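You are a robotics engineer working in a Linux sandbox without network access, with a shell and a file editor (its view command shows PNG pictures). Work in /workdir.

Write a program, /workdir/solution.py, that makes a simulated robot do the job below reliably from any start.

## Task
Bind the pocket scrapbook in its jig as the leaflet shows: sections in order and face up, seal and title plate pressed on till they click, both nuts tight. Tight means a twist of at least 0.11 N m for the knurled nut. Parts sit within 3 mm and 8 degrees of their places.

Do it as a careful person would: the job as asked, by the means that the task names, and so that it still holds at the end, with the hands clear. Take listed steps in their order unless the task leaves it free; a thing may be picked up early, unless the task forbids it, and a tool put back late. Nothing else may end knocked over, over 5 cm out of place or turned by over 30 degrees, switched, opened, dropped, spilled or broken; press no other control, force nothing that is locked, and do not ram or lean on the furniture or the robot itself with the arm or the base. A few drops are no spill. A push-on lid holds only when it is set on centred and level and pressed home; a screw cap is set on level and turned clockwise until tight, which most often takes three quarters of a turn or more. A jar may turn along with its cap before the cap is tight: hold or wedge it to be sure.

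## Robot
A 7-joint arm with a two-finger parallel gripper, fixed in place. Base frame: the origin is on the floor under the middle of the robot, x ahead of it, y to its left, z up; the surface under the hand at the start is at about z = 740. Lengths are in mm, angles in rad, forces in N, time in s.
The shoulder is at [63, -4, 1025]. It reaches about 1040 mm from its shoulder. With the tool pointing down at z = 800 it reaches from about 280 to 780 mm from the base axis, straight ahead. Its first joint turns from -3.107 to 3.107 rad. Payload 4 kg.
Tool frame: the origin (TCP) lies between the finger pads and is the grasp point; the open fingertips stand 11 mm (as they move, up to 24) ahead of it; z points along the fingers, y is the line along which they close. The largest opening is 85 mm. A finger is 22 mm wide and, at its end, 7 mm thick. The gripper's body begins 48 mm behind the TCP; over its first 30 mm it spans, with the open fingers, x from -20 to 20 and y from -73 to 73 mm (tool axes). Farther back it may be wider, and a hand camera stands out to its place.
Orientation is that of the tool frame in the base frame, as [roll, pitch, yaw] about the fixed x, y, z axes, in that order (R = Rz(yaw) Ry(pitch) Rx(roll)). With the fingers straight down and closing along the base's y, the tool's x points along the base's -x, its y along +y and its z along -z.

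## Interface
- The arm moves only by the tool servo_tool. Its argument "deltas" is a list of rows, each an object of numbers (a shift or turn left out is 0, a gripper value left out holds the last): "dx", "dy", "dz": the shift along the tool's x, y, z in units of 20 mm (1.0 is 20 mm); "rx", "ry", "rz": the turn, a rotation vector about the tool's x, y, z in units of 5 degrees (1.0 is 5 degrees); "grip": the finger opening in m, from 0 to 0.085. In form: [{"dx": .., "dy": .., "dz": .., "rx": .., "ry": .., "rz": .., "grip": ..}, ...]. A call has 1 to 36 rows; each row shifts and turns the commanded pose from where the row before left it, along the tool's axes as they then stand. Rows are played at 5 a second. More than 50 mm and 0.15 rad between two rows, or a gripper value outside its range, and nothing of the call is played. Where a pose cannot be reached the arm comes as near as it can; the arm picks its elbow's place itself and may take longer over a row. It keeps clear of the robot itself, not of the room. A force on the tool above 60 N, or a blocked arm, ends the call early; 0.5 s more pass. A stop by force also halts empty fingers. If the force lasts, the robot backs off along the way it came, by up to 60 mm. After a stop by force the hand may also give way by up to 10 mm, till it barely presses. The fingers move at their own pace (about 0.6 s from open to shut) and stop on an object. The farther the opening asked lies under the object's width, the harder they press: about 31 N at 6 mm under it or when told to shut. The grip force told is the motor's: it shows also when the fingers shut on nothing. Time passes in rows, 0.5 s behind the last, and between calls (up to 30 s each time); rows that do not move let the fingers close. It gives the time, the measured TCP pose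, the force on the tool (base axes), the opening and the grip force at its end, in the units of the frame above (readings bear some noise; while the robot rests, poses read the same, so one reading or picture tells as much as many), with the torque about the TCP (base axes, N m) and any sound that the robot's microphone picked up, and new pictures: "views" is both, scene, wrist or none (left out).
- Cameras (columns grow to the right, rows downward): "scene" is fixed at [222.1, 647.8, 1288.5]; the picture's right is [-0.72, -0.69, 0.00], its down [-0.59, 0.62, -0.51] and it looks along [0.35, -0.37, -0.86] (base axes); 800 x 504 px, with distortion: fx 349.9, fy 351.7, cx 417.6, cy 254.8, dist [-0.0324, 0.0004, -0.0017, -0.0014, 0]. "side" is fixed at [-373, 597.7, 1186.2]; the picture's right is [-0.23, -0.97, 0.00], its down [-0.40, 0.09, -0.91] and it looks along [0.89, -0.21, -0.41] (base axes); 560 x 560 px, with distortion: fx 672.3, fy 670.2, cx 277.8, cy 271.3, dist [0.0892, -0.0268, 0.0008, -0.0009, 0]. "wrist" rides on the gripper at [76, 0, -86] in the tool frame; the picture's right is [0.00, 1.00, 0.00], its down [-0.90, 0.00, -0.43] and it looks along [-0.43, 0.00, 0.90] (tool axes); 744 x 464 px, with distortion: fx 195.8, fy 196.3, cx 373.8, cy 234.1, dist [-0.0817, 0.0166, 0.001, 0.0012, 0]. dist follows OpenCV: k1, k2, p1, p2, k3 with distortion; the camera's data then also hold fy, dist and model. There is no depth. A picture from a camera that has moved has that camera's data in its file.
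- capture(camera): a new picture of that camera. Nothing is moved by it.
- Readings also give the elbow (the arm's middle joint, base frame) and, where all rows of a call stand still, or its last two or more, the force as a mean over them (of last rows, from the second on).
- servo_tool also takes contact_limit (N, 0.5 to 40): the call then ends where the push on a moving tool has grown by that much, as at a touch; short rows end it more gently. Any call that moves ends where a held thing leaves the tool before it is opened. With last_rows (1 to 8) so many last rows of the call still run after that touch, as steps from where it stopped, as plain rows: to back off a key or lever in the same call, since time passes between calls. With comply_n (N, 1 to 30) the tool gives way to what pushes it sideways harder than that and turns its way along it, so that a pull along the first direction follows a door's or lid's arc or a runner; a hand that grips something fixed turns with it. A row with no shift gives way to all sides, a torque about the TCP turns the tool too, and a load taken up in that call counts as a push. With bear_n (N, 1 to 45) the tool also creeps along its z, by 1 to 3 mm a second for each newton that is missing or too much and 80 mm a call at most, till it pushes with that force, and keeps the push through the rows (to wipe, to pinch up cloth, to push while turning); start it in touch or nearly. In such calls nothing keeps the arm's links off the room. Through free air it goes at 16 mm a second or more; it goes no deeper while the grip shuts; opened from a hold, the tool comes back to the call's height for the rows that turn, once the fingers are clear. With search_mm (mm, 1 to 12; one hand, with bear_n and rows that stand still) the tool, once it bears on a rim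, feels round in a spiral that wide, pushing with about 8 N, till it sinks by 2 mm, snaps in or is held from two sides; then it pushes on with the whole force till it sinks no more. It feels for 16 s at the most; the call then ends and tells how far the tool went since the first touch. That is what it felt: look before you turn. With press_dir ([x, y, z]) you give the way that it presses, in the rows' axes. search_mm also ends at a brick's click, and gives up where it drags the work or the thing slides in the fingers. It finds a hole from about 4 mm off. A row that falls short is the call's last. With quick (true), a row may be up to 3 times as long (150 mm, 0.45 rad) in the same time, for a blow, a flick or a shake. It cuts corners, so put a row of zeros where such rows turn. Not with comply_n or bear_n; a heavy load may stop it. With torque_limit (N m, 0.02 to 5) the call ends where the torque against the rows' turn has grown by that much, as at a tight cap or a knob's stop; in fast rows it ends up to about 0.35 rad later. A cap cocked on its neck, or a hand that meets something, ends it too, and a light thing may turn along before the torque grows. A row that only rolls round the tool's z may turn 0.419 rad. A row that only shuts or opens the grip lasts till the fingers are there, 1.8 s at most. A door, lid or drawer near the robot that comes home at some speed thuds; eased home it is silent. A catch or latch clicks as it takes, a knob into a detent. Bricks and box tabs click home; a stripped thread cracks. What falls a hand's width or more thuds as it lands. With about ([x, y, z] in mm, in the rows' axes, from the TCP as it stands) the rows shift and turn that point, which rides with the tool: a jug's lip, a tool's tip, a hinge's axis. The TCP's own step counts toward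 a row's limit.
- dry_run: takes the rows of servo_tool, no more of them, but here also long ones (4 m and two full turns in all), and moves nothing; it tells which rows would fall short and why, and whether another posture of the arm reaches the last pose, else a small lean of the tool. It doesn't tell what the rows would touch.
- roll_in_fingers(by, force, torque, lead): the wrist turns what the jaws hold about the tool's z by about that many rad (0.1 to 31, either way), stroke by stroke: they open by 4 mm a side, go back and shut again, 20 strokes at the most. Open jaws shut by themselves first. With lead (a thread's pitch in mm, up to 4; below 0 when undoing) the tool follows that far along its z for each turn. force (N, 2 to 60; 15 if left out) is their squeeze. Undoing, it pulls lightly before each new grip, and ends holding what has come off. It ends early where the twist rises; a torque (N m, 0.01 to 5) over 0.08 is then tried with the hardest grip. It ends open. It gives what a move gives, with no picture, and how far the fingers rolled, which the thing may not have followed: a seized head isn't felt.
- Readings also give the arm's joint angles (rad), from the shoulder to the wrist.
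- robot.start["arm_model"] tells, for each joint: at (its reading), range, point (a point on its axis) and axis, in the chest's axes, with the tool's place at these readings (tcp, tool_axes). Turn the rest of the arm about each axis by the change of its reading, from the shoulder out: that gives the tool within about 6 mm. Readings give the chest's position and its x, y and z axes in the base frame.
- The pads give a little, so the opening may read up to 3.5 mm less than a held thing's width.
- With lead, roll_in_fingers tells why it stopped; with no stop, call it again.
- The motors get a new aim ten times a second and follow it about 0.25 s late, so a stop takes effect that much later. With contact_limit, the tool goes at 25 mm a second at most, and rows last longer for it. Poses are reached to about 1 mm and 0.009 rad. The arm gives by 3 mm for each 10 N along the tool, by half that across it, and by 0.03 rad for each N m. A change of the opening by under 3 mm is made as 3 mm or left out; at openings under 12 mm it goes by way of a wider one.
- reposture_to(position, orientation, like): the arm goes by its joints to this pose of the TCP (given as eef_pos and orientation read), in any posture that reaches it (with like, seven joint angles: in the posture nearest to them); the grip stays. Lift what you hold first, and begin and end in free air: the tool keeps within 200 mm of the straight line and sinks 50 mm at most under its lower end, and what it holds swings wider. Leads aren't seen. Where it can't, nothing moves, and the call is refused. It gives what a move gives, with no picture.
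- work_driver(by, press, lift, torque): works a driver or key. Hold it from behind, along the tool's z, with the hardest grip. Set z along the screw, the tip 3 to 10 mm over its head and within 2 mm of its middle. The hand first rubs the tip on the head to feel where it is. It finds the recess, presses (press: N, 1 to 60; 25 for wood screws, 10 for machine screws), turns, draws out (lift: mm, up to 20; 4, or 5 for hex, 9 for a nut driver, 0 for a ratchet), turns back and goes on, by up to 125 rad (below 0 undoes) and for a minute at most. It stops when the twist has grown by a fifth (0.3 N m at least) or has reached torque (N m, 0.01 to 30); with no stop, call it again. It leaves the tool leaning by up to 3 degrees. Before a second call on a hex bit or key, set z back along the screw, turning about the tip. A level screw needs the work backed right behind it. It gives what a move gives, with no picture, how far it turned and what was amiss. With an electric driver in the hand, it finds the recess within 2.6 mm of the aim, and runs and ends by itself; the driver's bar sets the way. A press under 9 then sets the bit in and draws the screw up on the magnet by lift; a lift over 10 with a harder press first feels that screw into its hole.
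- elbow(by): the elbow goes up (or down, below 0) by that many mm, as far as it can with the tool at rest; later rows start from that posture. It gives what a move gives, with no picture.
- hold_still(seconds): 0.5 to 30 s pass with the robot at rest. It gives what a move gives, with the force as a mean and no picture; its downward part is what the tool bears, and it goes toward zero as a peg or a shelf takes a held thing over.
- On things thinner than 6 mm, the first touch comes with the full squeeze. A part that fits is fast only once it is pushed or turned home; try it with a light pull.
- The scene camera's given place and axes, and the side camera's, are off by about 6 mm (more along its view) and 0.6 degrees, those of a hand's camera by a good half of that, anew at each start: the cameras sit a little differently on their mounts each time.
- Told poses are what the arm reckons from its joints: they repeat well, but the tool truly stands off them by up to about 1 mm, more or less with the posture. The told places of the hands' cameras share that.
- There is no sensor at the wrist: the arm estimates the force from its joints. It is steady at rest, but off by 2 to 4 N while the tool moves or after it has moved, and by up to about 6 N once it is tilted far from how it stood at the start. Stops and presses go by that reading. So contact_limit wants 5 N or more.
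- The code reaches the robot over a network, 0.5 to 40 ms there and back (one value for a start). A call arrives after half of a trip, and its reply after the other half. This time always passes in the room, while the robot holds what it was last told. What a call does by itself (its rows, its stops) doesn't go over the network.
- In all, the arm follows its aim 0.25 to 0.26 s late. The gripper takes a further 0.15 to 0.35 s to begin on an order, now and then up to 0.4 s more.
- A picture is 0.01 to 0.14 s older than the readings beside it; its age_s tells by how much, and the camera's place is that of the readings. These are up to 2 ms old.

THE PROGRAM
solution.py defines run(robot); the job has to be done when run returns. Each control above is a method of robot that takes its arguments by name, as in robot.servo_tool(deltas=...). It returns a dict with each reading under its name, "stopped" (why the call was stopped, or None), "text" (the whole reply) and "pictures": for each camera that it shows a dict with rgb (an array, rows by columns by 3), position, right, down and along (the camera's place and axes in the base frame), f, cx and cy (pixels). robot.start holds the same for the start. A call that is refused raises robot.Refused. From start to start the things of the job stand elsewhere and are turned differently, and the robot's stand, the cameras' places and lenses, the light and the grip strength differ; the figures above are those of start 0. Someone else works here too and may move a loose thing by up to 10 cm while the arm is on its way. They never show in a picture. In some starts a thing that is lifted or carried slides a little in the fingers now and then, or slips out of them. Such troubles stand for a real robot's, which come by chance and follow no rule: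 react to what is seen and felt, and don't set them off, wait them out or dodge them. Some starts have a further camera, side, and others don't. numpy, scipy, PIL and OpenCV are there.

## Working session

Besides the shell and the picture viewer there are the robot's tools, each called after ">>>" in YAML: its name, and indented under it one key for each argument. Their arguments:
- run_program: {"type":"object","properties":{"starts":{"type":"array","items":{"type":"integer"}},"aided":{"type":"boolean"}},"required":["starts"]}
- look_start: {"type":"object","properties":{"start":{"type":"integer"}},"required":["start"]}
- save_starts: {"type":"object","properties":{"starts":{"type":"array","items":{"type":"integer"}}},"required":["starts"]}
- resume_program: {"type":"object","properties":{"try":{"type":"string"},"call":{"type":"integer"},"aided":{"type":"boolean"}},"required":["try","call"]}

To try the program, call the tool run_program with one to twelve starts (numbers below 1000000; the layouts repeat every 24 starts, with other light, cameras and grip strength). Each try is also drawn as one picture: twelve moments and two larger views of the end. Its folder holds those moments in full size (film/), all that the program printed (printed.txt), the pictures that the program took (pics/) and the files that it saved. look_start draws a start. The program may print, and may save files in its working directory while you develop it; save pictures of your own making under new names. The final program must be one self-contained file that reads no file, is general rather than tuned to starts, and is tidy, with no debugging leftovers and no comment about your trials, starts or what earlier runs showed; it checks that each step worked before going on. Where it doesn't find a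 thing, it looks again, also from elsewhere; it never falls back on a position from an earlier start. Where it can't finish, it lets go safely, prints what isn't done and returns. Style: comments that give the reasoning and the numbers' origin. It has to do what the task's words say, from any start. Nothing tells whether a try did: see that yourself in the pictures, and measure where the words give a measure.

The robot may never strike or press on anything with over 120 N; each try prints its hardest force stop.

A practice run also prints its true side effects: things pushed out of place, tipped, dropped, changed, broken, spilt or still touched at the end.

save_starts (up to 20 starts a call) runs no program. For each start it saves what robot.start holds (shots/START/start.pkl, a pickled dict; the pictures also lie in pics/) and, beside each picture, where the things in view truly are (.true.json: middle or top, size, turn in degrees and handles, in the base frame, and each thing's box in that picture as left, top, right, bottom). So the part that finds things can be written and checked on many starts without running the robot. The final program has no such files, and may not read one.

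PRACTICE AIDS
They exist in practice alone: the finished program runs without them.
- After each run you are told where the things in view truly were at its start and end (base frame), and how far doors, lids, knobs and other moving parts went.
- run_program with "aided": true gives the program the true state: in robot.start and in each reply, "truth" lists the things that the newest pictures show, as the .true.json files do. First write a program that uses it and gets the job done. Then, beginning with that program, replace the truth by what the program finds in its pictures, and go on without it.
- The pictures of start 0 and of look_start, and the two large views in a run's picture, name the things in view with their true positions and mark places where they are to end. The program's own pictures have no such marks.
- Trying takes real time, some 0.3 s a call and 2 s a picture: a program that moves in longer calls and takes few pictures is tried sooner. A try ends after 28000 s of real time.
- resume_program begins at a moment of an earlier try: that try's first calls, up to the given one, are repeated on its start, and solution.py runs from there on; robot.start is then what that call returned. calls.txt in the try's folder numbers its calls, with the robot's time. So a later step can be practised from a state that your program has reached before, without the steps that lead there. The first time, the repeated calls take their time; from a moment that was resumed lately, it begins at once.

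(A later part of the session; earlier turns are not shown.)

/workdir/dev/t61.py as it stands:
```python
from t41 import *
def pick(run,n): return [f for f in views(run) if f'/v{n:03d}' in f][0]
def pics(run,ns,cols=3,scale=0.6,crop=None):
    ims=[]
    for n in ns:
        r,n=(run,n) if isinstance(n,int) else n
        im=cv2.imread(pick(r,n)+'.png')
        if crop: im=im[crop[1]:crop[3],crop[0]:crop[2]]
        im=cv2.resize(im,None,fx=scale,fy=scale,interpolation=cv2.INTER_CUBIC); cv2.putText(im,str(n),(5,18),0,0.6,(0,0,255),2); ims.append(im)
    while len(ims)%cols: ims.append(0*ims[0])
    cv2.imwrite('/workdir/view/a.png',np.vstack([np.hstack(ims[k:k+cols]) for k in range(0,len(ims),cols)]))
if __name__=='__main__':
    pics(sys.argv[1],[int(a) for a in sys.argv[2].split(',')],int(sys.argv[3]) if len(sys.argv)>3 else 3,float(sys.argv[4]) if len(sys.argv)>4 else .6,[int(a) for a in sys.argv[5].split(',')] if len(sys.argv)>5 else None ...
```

```bash
cd /workdir; awk '/== screw_on_nut/{n++} n>=2' runs/074_start297/log.txt | cut -c1-190 | grep -v "note.*\[\]$" | head -70; cd dev; python t61.py 074_start289 13,14,15,18,19,20 2 1.0
```

```text
[899 c571 v174] == screw_on_nut cpu 75
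[903 c575 v176]   bookfit 2 [-0.4   0.25] 0.1 sup 0.62 shown 0.95
[912 c581 v179]   elbow -0.36
[919 c587 v180]   note nut [('(-19.6,-103.9,761.5 y0.0 t0.0)', 0.52)]
[939 c599 v186]   note nut [('(32.7,-48.3,773.5 y0.0 t0.0)', 0.71), ('(20.4,-118.3,761.4 y0.0 t0.0)', 0.5)]
[980 c625 v199]   elbow -0.39
[983 c628 v200]   elbow -0.37
[994 c638 v203]   note nut [('(-7.8,-107.6,761.4 y0.0 t0.0)', 0.51)]
[997 c640 v204]   note nut [('(4.4,-100.0,761.4 y0.0 t0.0)', 0.58)]
[1024 c660 v214]   elbow -0.38
[1030 c666 v215] SETBACK the nut is not in sight
[1030 c666 v215]  recover NoneType (284.2,-18.3,862.0 y89.9 t0.4) 0.0
[1032 c668 v215]   elbow -0.38
[1040 c676 v217]   bookfit 2 [-0.15 -0.11] -0.1 sup 0.61 shown 0.97
[1065 c686 v222]   note nut [('(189.3,142.6,750.5 y0.0 t0.0)', 0.7), ('(22.5,140.4,761.5 y0.0 t0.0)', 0.52)]
[1065 c686 v222]   note tipped nut [('(197.5,139.6,755.5 y-34.9 t0.0)', 0.95)]
[1072 c688 v223]   note nut [('(189.3,140.8,750.5 y0.0 t0.0)', 0.7)]
[1074 c690 v224]   locate q 0.34 (188.9,140.3,753.5 y0.0 t0.0) from (189.3,140.8,750.5 y0.0 t0.0)
[1076 c692 v225]   note tipped nut [('(197.1,139.4,755.5 y-28.4 t0.0)', 0.95)]
[1078 c694 v226]   locate q 0.83 (197.2,139.5,755.4 y-28.1 t0.0) from (197.1,139.4,755.5 y-28.4 t0.0)
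[1078 c694 v226]  DRAG tipped nut (196.6,139.0,761.4 y-28.1 t0.0)
[1078 c694 v226]   elbow -0.38
[1089 c701 v226]   feel drag True above goal 5.4 side [0.54 0.98] F [-1.0, 0.1, 5.6]
[1096 c702 v226]   wiped [-119.64  -36.23    0.  ] (86.0,108.0,765.9 y62.7 t20.9) [5.3, -0.3, 9.5]
[1105 c710 v228]   note nut [('(182.2,141.1,753.5 y0.0 t0.0)', 0.73)]
[1108 c713 v229]   note nut [('(182.4,140.6,753.5 y0.0 t0.0)', 0.74)]
[1109 c715 v230]   locate q 0.78 (182.2,140.1,750.5 y0.0 t0.0) from (182.4,140.6,753.5 y0.0 t0.0)
[1110 c716 v230]  grasp nut (182.2,140.1,750.5 y0.0 t0.0) side 60 lean [ 0. 15.] roll -4 cover 9.3 open 30 at [1. 2.] doubt 10.2
[1114 c718 v230]   feel reach_down True above goal 9.6 side [-0.42 -0.87] F [-1.1, 0.1, 1.8]
[1115 c719 v230]   reach_down True (182.2,140.1,750.2 y0.0 t0.0) over goal 0.1
[1116 c720 v230]   grip 6 15.5 [0.6, 0.7, 0.5]
[1116 c721 v231]   hold [0.09 0.15 0.08] [0.03 0.08 0.15] seen [-0.58 -0.63  0.18] sup 0.52 0.51 op 15.5
[1123 c725 v231]   feel put_down True above goal 4.5 side [0.81 0.64] F [-1.1, -0.4, 0.6]
[1125 c727 v231]  SET ASIDE at (183.7,26.6,753.5 y-9.7 t0.0)
[1129 c731 v232]   note nut [('(184.5,26.8,753.4 y-9.7 t0.0)', 0.86)]
[1130 c733 v233]   locate q 0.78 (184.5,26.8,753.5 y-9.7 t0.0) from (184.5,26.8,753.4 y-9.7 t0.0)
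[1131 c734 v233]  grasp nut (184.5,26.8,753.5 y-9.7 t0.0) side 75 lean [0. 0.] roll 6 cover 9.0 open 30 at [0. 0.] doubt 2.7
[1135 c736 v233]   feel reach_down True above goal 9.4 side [0.22 0.54] F [0.7, -1.1, 0.1]
[1136 c737 v233]   reach_down True (184.5,26.8,754.0 y-9.7 t0.0) over goal 0.5
[1137 c738 v233]   grip 6 15.1 [0.0, -0.8, -0.6]
[1137 c739 v234]   hold [-0.19 -0.71 -0.42] [-0.08 -0.07 -0.26] seen [-0.46 -1.63 -0.28] sup 0.86 0.84 op 15.1
[1140 c741 v234] STOP stopped in row 6: the held thing left the tool; the commanded pose is now the measured one (138.9,12.9,789.6 y74.9 t0.2) [0.8, 0.3, 1.3] 5.8
[1140 c741 v234] SETBACK stopped in row 6: the held thing left the tool; the commanded pose is now the measured one
[1140 c741 v234]  recover NoneType (138.9,12.9,789.6 y74.9 t0.2) 5.8
[1147 c746 v236]   bookfit 2 [ 0.02 -0.1 ] 0.1 sup 0.62 shown 0.95
[1154 c750 v238]   note tipped nut [('(127.7,22.6,755.4 y-23.1 t0.0)', 0.9)]
[1160 c752 v239]   note tipped nut [('(128.4,22.6,755.4 y-26.7 t0.0)', 0.9)]
[1162 c754 v240]   locate q 0.7 (128.5,22.3,755.4 y-31.0 t0.0) from (128.4,22.6,755.4 y-26.7 t0.0)
[1169 c756 v240]   elbow -0.43
[1171 c758 v240]  grasp nut (128.5,22.3,755.4 y-31.0 t0.0) side 180 lean [0. 0.] roll 85 cover 12.5 open 30 at [0. 0.] doubt 2.1
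[1175 c760 v240]   feel reach_down True above goal 7.3 side [-0.03  0.27] F [0.8, -0.4, 2.5]
[1176 c761 v240]   reach_down True (128.5,22.3,752.8 y-31.0 t0.0) over goal -0.1
[1177 c762 v240]   grip 6 14.8 [0.9, -0.4, 1.2]
[1177 c763 v241]   hold MOVED [-0.    0.   -0.12] [ 0.26  0.   -0.05] seen [ 1.56 -0.09  0.22] sup 0.5 0.59 op 14.8
[1178 c764 v241]  SET RIGHT
[1178 c764 v241]   roomy (183.7,26.6,758.4 y-120.3 t60.2) tool (178.5,17.6,764.4 y59.8 t60.2) 0.0
[1187 c766 v241]   feel put_down True above goal 4.8 side [0.15 0.74] F [-0.4, 0.2, 0.5]
[1190 c768 v241]   elbow -0.69
[1201 c773 v241]   straighten swivel -0.04
[1204 c775 v242]   note nut [('(182.3,25.4,750.5 y0.0 t0.0)', 0.9)]
[1204 c775 v242]   note tipped nut [('(165.2,-40.6,766.4 y-89.5 t0.0)', 0.54)]
[1208 c777 v243]   note nut [('(182.3,25.6,750.4 y0.0 t0.0)', 0.93)]
[1209 c779 v244]   locate q 0.79 (182.3,25.8,753.5 y0.1 t0.0) from (182.3,25.6,750.4 y0.0 t0.0)
[1211 c780 v244]  grasp nut (182.3,25.8,753.5 y0.1 t0.0) side 60 lean [0. 0.] roll 0 cover 9.0 open 30 at [0. 0.] doubt 1.4
[1214 c782 v244]   feel reach_down True above goal 9.6 side [0.51 0.63] F [-0.2, -1.5, 1.8]
[1215 c783 v244]   reach_down True (182.3,25.8,754.2 y0.1 t0.0) over goal 0.1
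[1216 c784 v244]   grip 6 15.5 [0.1, -0.9, 1.5]
[1216 c785 v245]   hold [-0.36 -0.63  0.18] [ 0.14  0.02 -0.1 ] seen [-0.19 -0.65  0.1 ] sup 0.84 0.85 op 15.5
[1220 c787 v245] TOO LONG
[1220 c787 v245] END cpu 127
```

View /workdir/view/a.png

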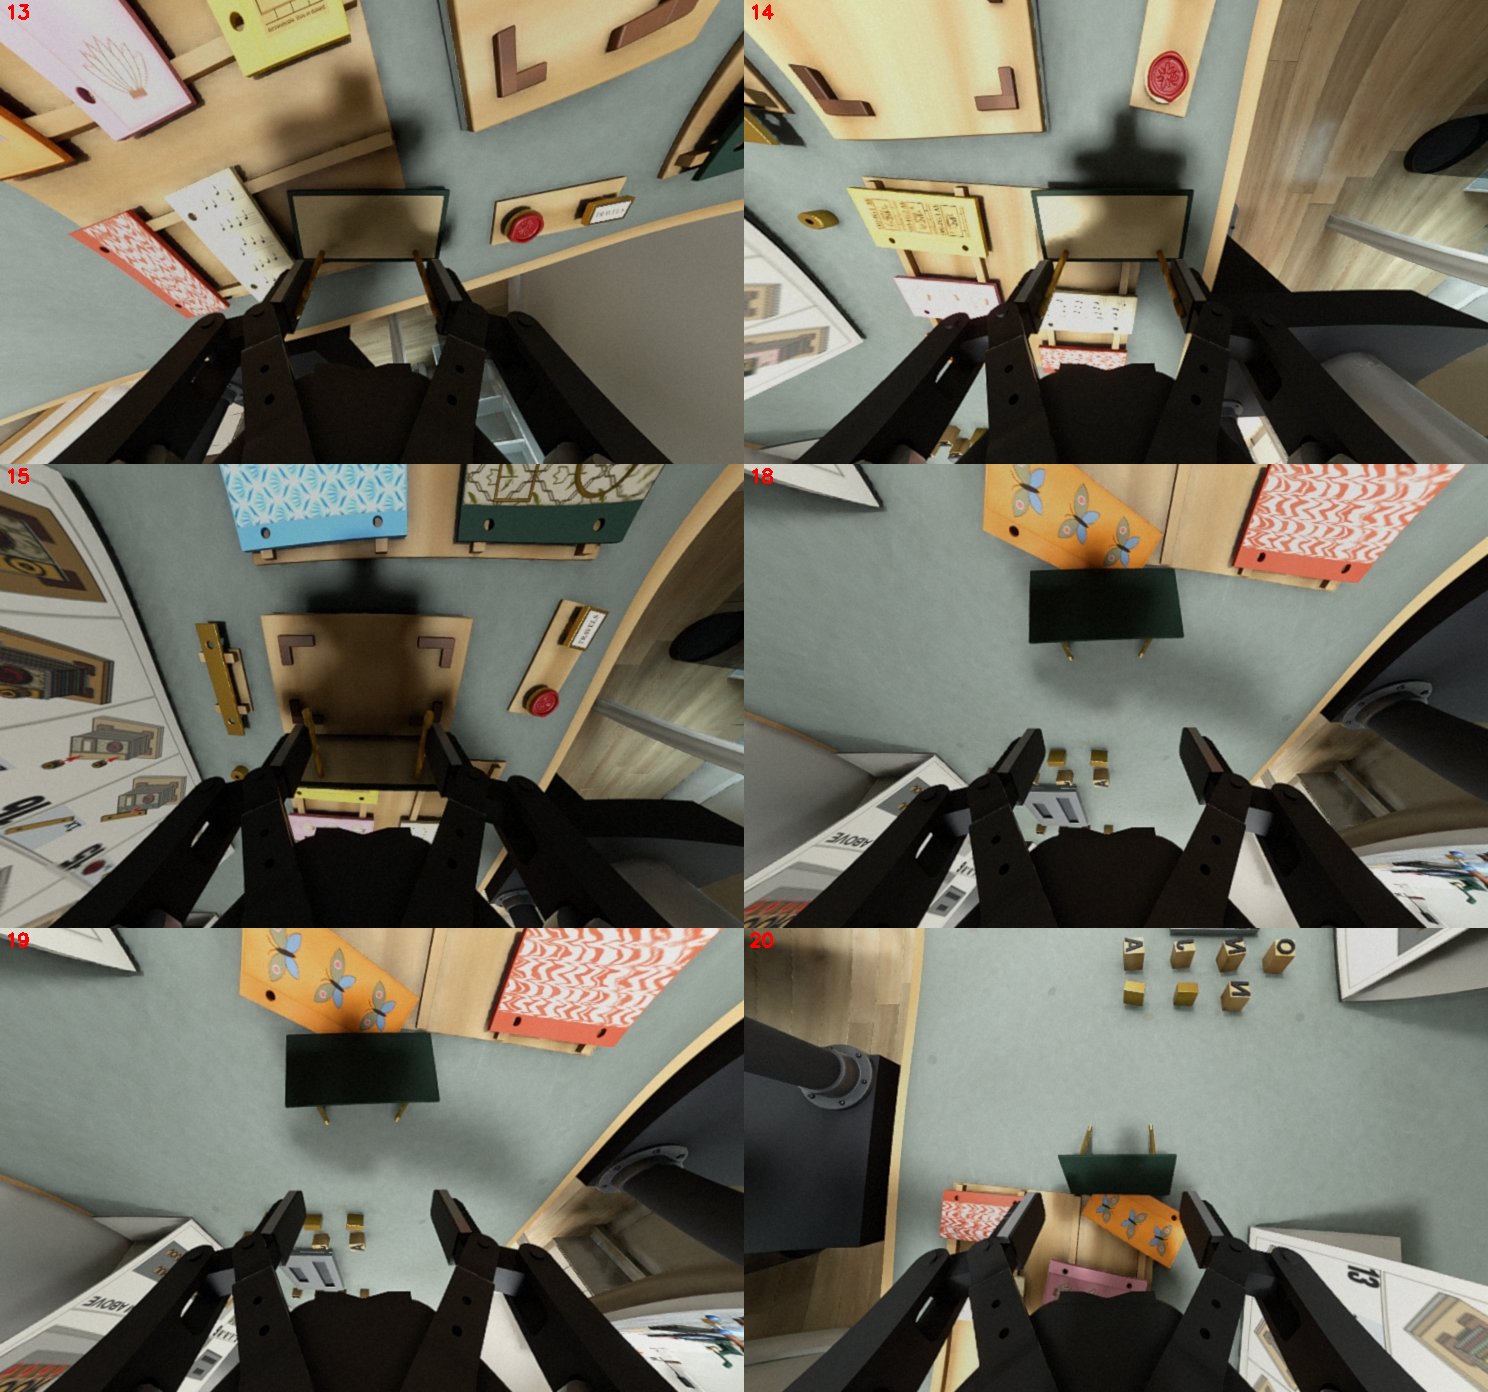

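```bash
cd /workdir/dev; python t61.py 074_start295 136,137,138,139,140,142,145,146,147 3 0.85; sed -n '/^class Overturned/,$p' ../src/30_parts.py; sed -n '/^class Emblem/,/^class Nut/p' ../src/30_parts.py
```

```text
class Overturned(Section):
    """A board that shows its plain back."""

    lean, perches = FaceDown.lean, False

    def __init__(self, board):
        super().__init__(f"overturned {board.name}")
        self.half, self.thick, self.width, self.flat = board.half, board.thick, board.width, board.flat

    def likeness(self, view, pose):
        return super().likeness(view, pose) * ramp(np.fmin(self.printing(view, pose), 1), 0.03, 0.017)


BACK, STRIP, PLATE, SEAL, NUT = BackCover(), Strip(), Plate(), Seal(), Nut()
STRIP.upset, NUT.upset = (StripOnEdge(),), (TippedNut(),)
PLATE.upset = (FaceDown(PLATE, lambda margin: rectangle(np.add(PLATE.half, margin), piece=4, trim=1), PLATE.twins),)
SEAL.upset = (FaceDown(SEAL, lambda margin: circle((0, 0, 0), SEAL.half[0] + margin, 16), NUT.spins),)
# In the leaflet's order.
BOARDS = [Section(name + " section") for name in (
    "road map", "marbled", "ledger", "bus ticket", "postage", "music", "blue patterned", "moth", "dictionary",
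    "shell")] + [FrontCover("front cover")]
for each in BOARDS:
    each.upset = (Overturned(each),)
class Emblem(Part):
    """What is pressed into a frame on the front cover. The jaws close along the spine, clear of the posts."""

    step = 0.9
    rests = ((RAILS, 6.0), (RACK_FLOOR, 1.5), (TABLE, 2.0))  # their stands are as high as the rails
    sides = (0.0, math.pi)
    slack = 5.0
    tips = 0.5  # the fingers land on the frame, which stands 1.5 mm proud, when the emblem has just entered it
    most_pitch = 0.0


class Plate(Emblem):
    name, place = "title plate", (9.5, 24.0)
    half, thick, width = (15.0, 9.0), 5.0, 18.0
    label = rectangle((12.8, 6.9), sign=-1, piece=4, trim=1)
    flat = label
    yaws = half_turn(6)
    twins = (0.0, math.pi)

    def shape(self, eye):
        return self.label + rectangle(self.half, piece=5, weight=0.3).upper_rim(eye)

    def shapes(self):
        """In full glare the label and the rim burn out into one white patch."""
        return [self.shape, lambda eye: rectangle(self.half, piece=4, trim=1, sign=-1)]

    def centred(self, view, pose):
        """Glare on the rim passes for an end of the label, so the ends of the lettering decide."""
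        grey = np.log(np.maximum(view.plan(pose, (18, 5), 0.25)[0].mean(-1), 0) + 10)
        across, along = np.abs(np.arange(-5, 5.1, 0.25)), np.abs(np.arange(-13, 13.1, 0.25))
        ink = np.abs(grey[across > 3.7].mean(0) - grey[across <= 2].mean(0))
        scores = np.correlate(np.minimum(ink, np.median(ink[32:-32])), np.select([along > 11.1, along > 8], [-1.6, 1.0]))
        return pose @ Pose(((scores.argmax() - len(scores) // 2) * 0.25 - 0.3, 0, 0))  # it stands 0.3 mm to the right

    def reading(self, view, pose):
        """How well the picture matches its word: over 0.4 if it is the plate, and some 0.25 less if turned round."""
        word = cv2.putText(np.zeros((80, 400), np.float32), "TRAVELS", (10, 60), cv2.FONT_HERSHEY_SIMPLEX, 2, 1.0, 3)
        word = word[word.any(1)][::-1, slice(*np.flatnonzero(word.any(0))[[0, -1]])]
        word = np.pad(cv2.resize(word, (86, 17), interpolation=cv2.INTER_AREA), 2)  # 21.5 by 4.25 mm
        ink = -np.log(np.maximum(view.plan(pose, (15, 5), 0.25)[0].mean(-1), 0) + 10)
        strokes = [cv2.GaussianBlur(picture, (0, 0), 1.8) - cv2.GaussianBlur(picture, (0, 0), 5) for picture in (ink, word)]
        return cv2.matchTemplate(*strokes, cv2.TM_CCOEFF_NORMED).max()

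    def locate(self, views, guess):
        fit = super().locate(views, guess)
        reading, turned = max((np.mean([self.reading(view, fit.pose.spun(t)) for view in views]), t) for t in self.twins)
        fit.pose = fit.pose.spun(turned)
        if reading < 0.3:
            fit.quality = 0.0
        return fit

    def likeness(self, view, pose):
        """A white label with dark lettering, in a brass rim that has much less blue in it."""
        paper, rim = (view.colours(pose, rectangle(half)) for half in ((11, 5), (14.2, 8.2)))
        lettering = view.colours(pose, line((-9, 0, 0), (9, 0, 0), UP, piece=4))
        whiter = np.median(paper[:, 2] / paper[:, 0]) - np.median(rim[:, 2] / rim[:, 0])
        burnt_out = ramp(np.percentile(rim[:, 1], 60), 220, 250)
        return max(ramp(whiter, 0.0, 0.1), burnt_out) * ramp(lettering.mean() / np.median(paper.mean(-1)), 1.05, 0.9)


class Seal(Emblem):
    name, place = "seal", (9.5, -24.0)
    half, thick, width = (14.0, 14.0), 7.0, 28.0
    # The wax's radius every 10 degrees, with the bee upright. Its lobes tell how the seal is turned.
    radii = (13.4, 13.3, 13.1, 12.9, 12.8, 12.8, 12.8, 12.7, 12.6, 12.5, 12.5, 12.7, 13.0, 13.2, 13.1, 12.8, 12.3, 12.0,
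             12.0, 12.7, 13.6, 13.6, 12.9, 12.7, 12.7, 12.8, 12.8, 12.9, 12.9, 12.8, 12.5, 12.2, 12.0, 12.2, 12.6, 13.0)
    # From afar, blur takes half a millimetre off it.
    wax = polygon([(r - 0.5) * heading(k * math.pi / 18) for k, r in enumerate(radii)], z=-1.5, trim=0, sign=1)
    flat = circle((0, 0, 0), 12.2)
    yaws = (0.0,)
    least = 0.42  # little else is so red

    def shape(self, eye):
        return self.wax.silhouette(eye, 1.0)

    def match(self, views, guess):
        return best(self.fit(views, guess.spun(angle), FLAT, NEARBY) for angle in 2 * half_turn(15))

    def nearest(self, pose, other):
        """From afar the lobes are too faint to correct the turn that was known."""
        return Pose.level(pose.p, other.yaw)

    def locate(self, views, guess):
        fit = super().locate(views, self.match(views[:1], guess).pose)
        fit.pose = self.nearest(fit.pose, guess)
        return fit

    def close_up(self, view, guess):
        """Its pose from a picture that is taken 60 mm over it and shows the lobes, to about 2 degrees."""
        angles, reaches = 2 * half_turn(1), np.arange(9.5, 15, 0.05)
        ways, pose = np.array([heading(angle) for angle in angles]), guess
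        for _ in range(4):
            colours = view.sample(view.project(pose(ways[:, None] * reaches[:, None] - 1.5 * UP)))[0] + 2
            share = np.clip(colours @ (0, 1.25, -0.25) / colours[..., 0], 0.35, 0.85)  # wax is low, the frame high
            share = cv2.GaussianBlur(share, (0, 0), sigmaX=4, sigmaY=1)
            found = reaches[np.gradient(share, axis=1).argmax(1)]
            pose = pose @ Pose(2 * found @ ways / len(ways))
        lobes = np.interp(angles, angles[::5], self.radii - np.mean(self.radii), period=2 * math.pi)
        misfits = [np.minimum(np.abs(np.roll(lobes, k) + np.median(found) - found), 0.5).mean() for k in range(len(angles))]
        # A turn far from the guess has to fit clearly better.
        return pose.spun(angles[np.argmin(misfits + 0.03 * (np.abs(wrap(angles)) > 0.3))])

    @staticmethod
    def redness(rgb):
        """Brass in shade is nearly as red as the wax, but has less blue in it. A sheen takes wax down to 0.3."""
        return rgb @ (1, -1.5, 0.5) / (rgb[..., 0] + 10)

    def likeness(self, view, pose):
        return ramp(np.percentile(self.redness(view.colours(pose, circle((0, 0, 0), 9, 4))), 30), 0.18, 0.32)

    def tint(self, view):
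        """Red shows dark and all else pale."""
        return view.recoloured(np.repeat(20 + 450 * np.clip(0.6 - self.redness(view.rgb)[..., None], 0, 0.4), 3, -1))


class Nut(Part):
```

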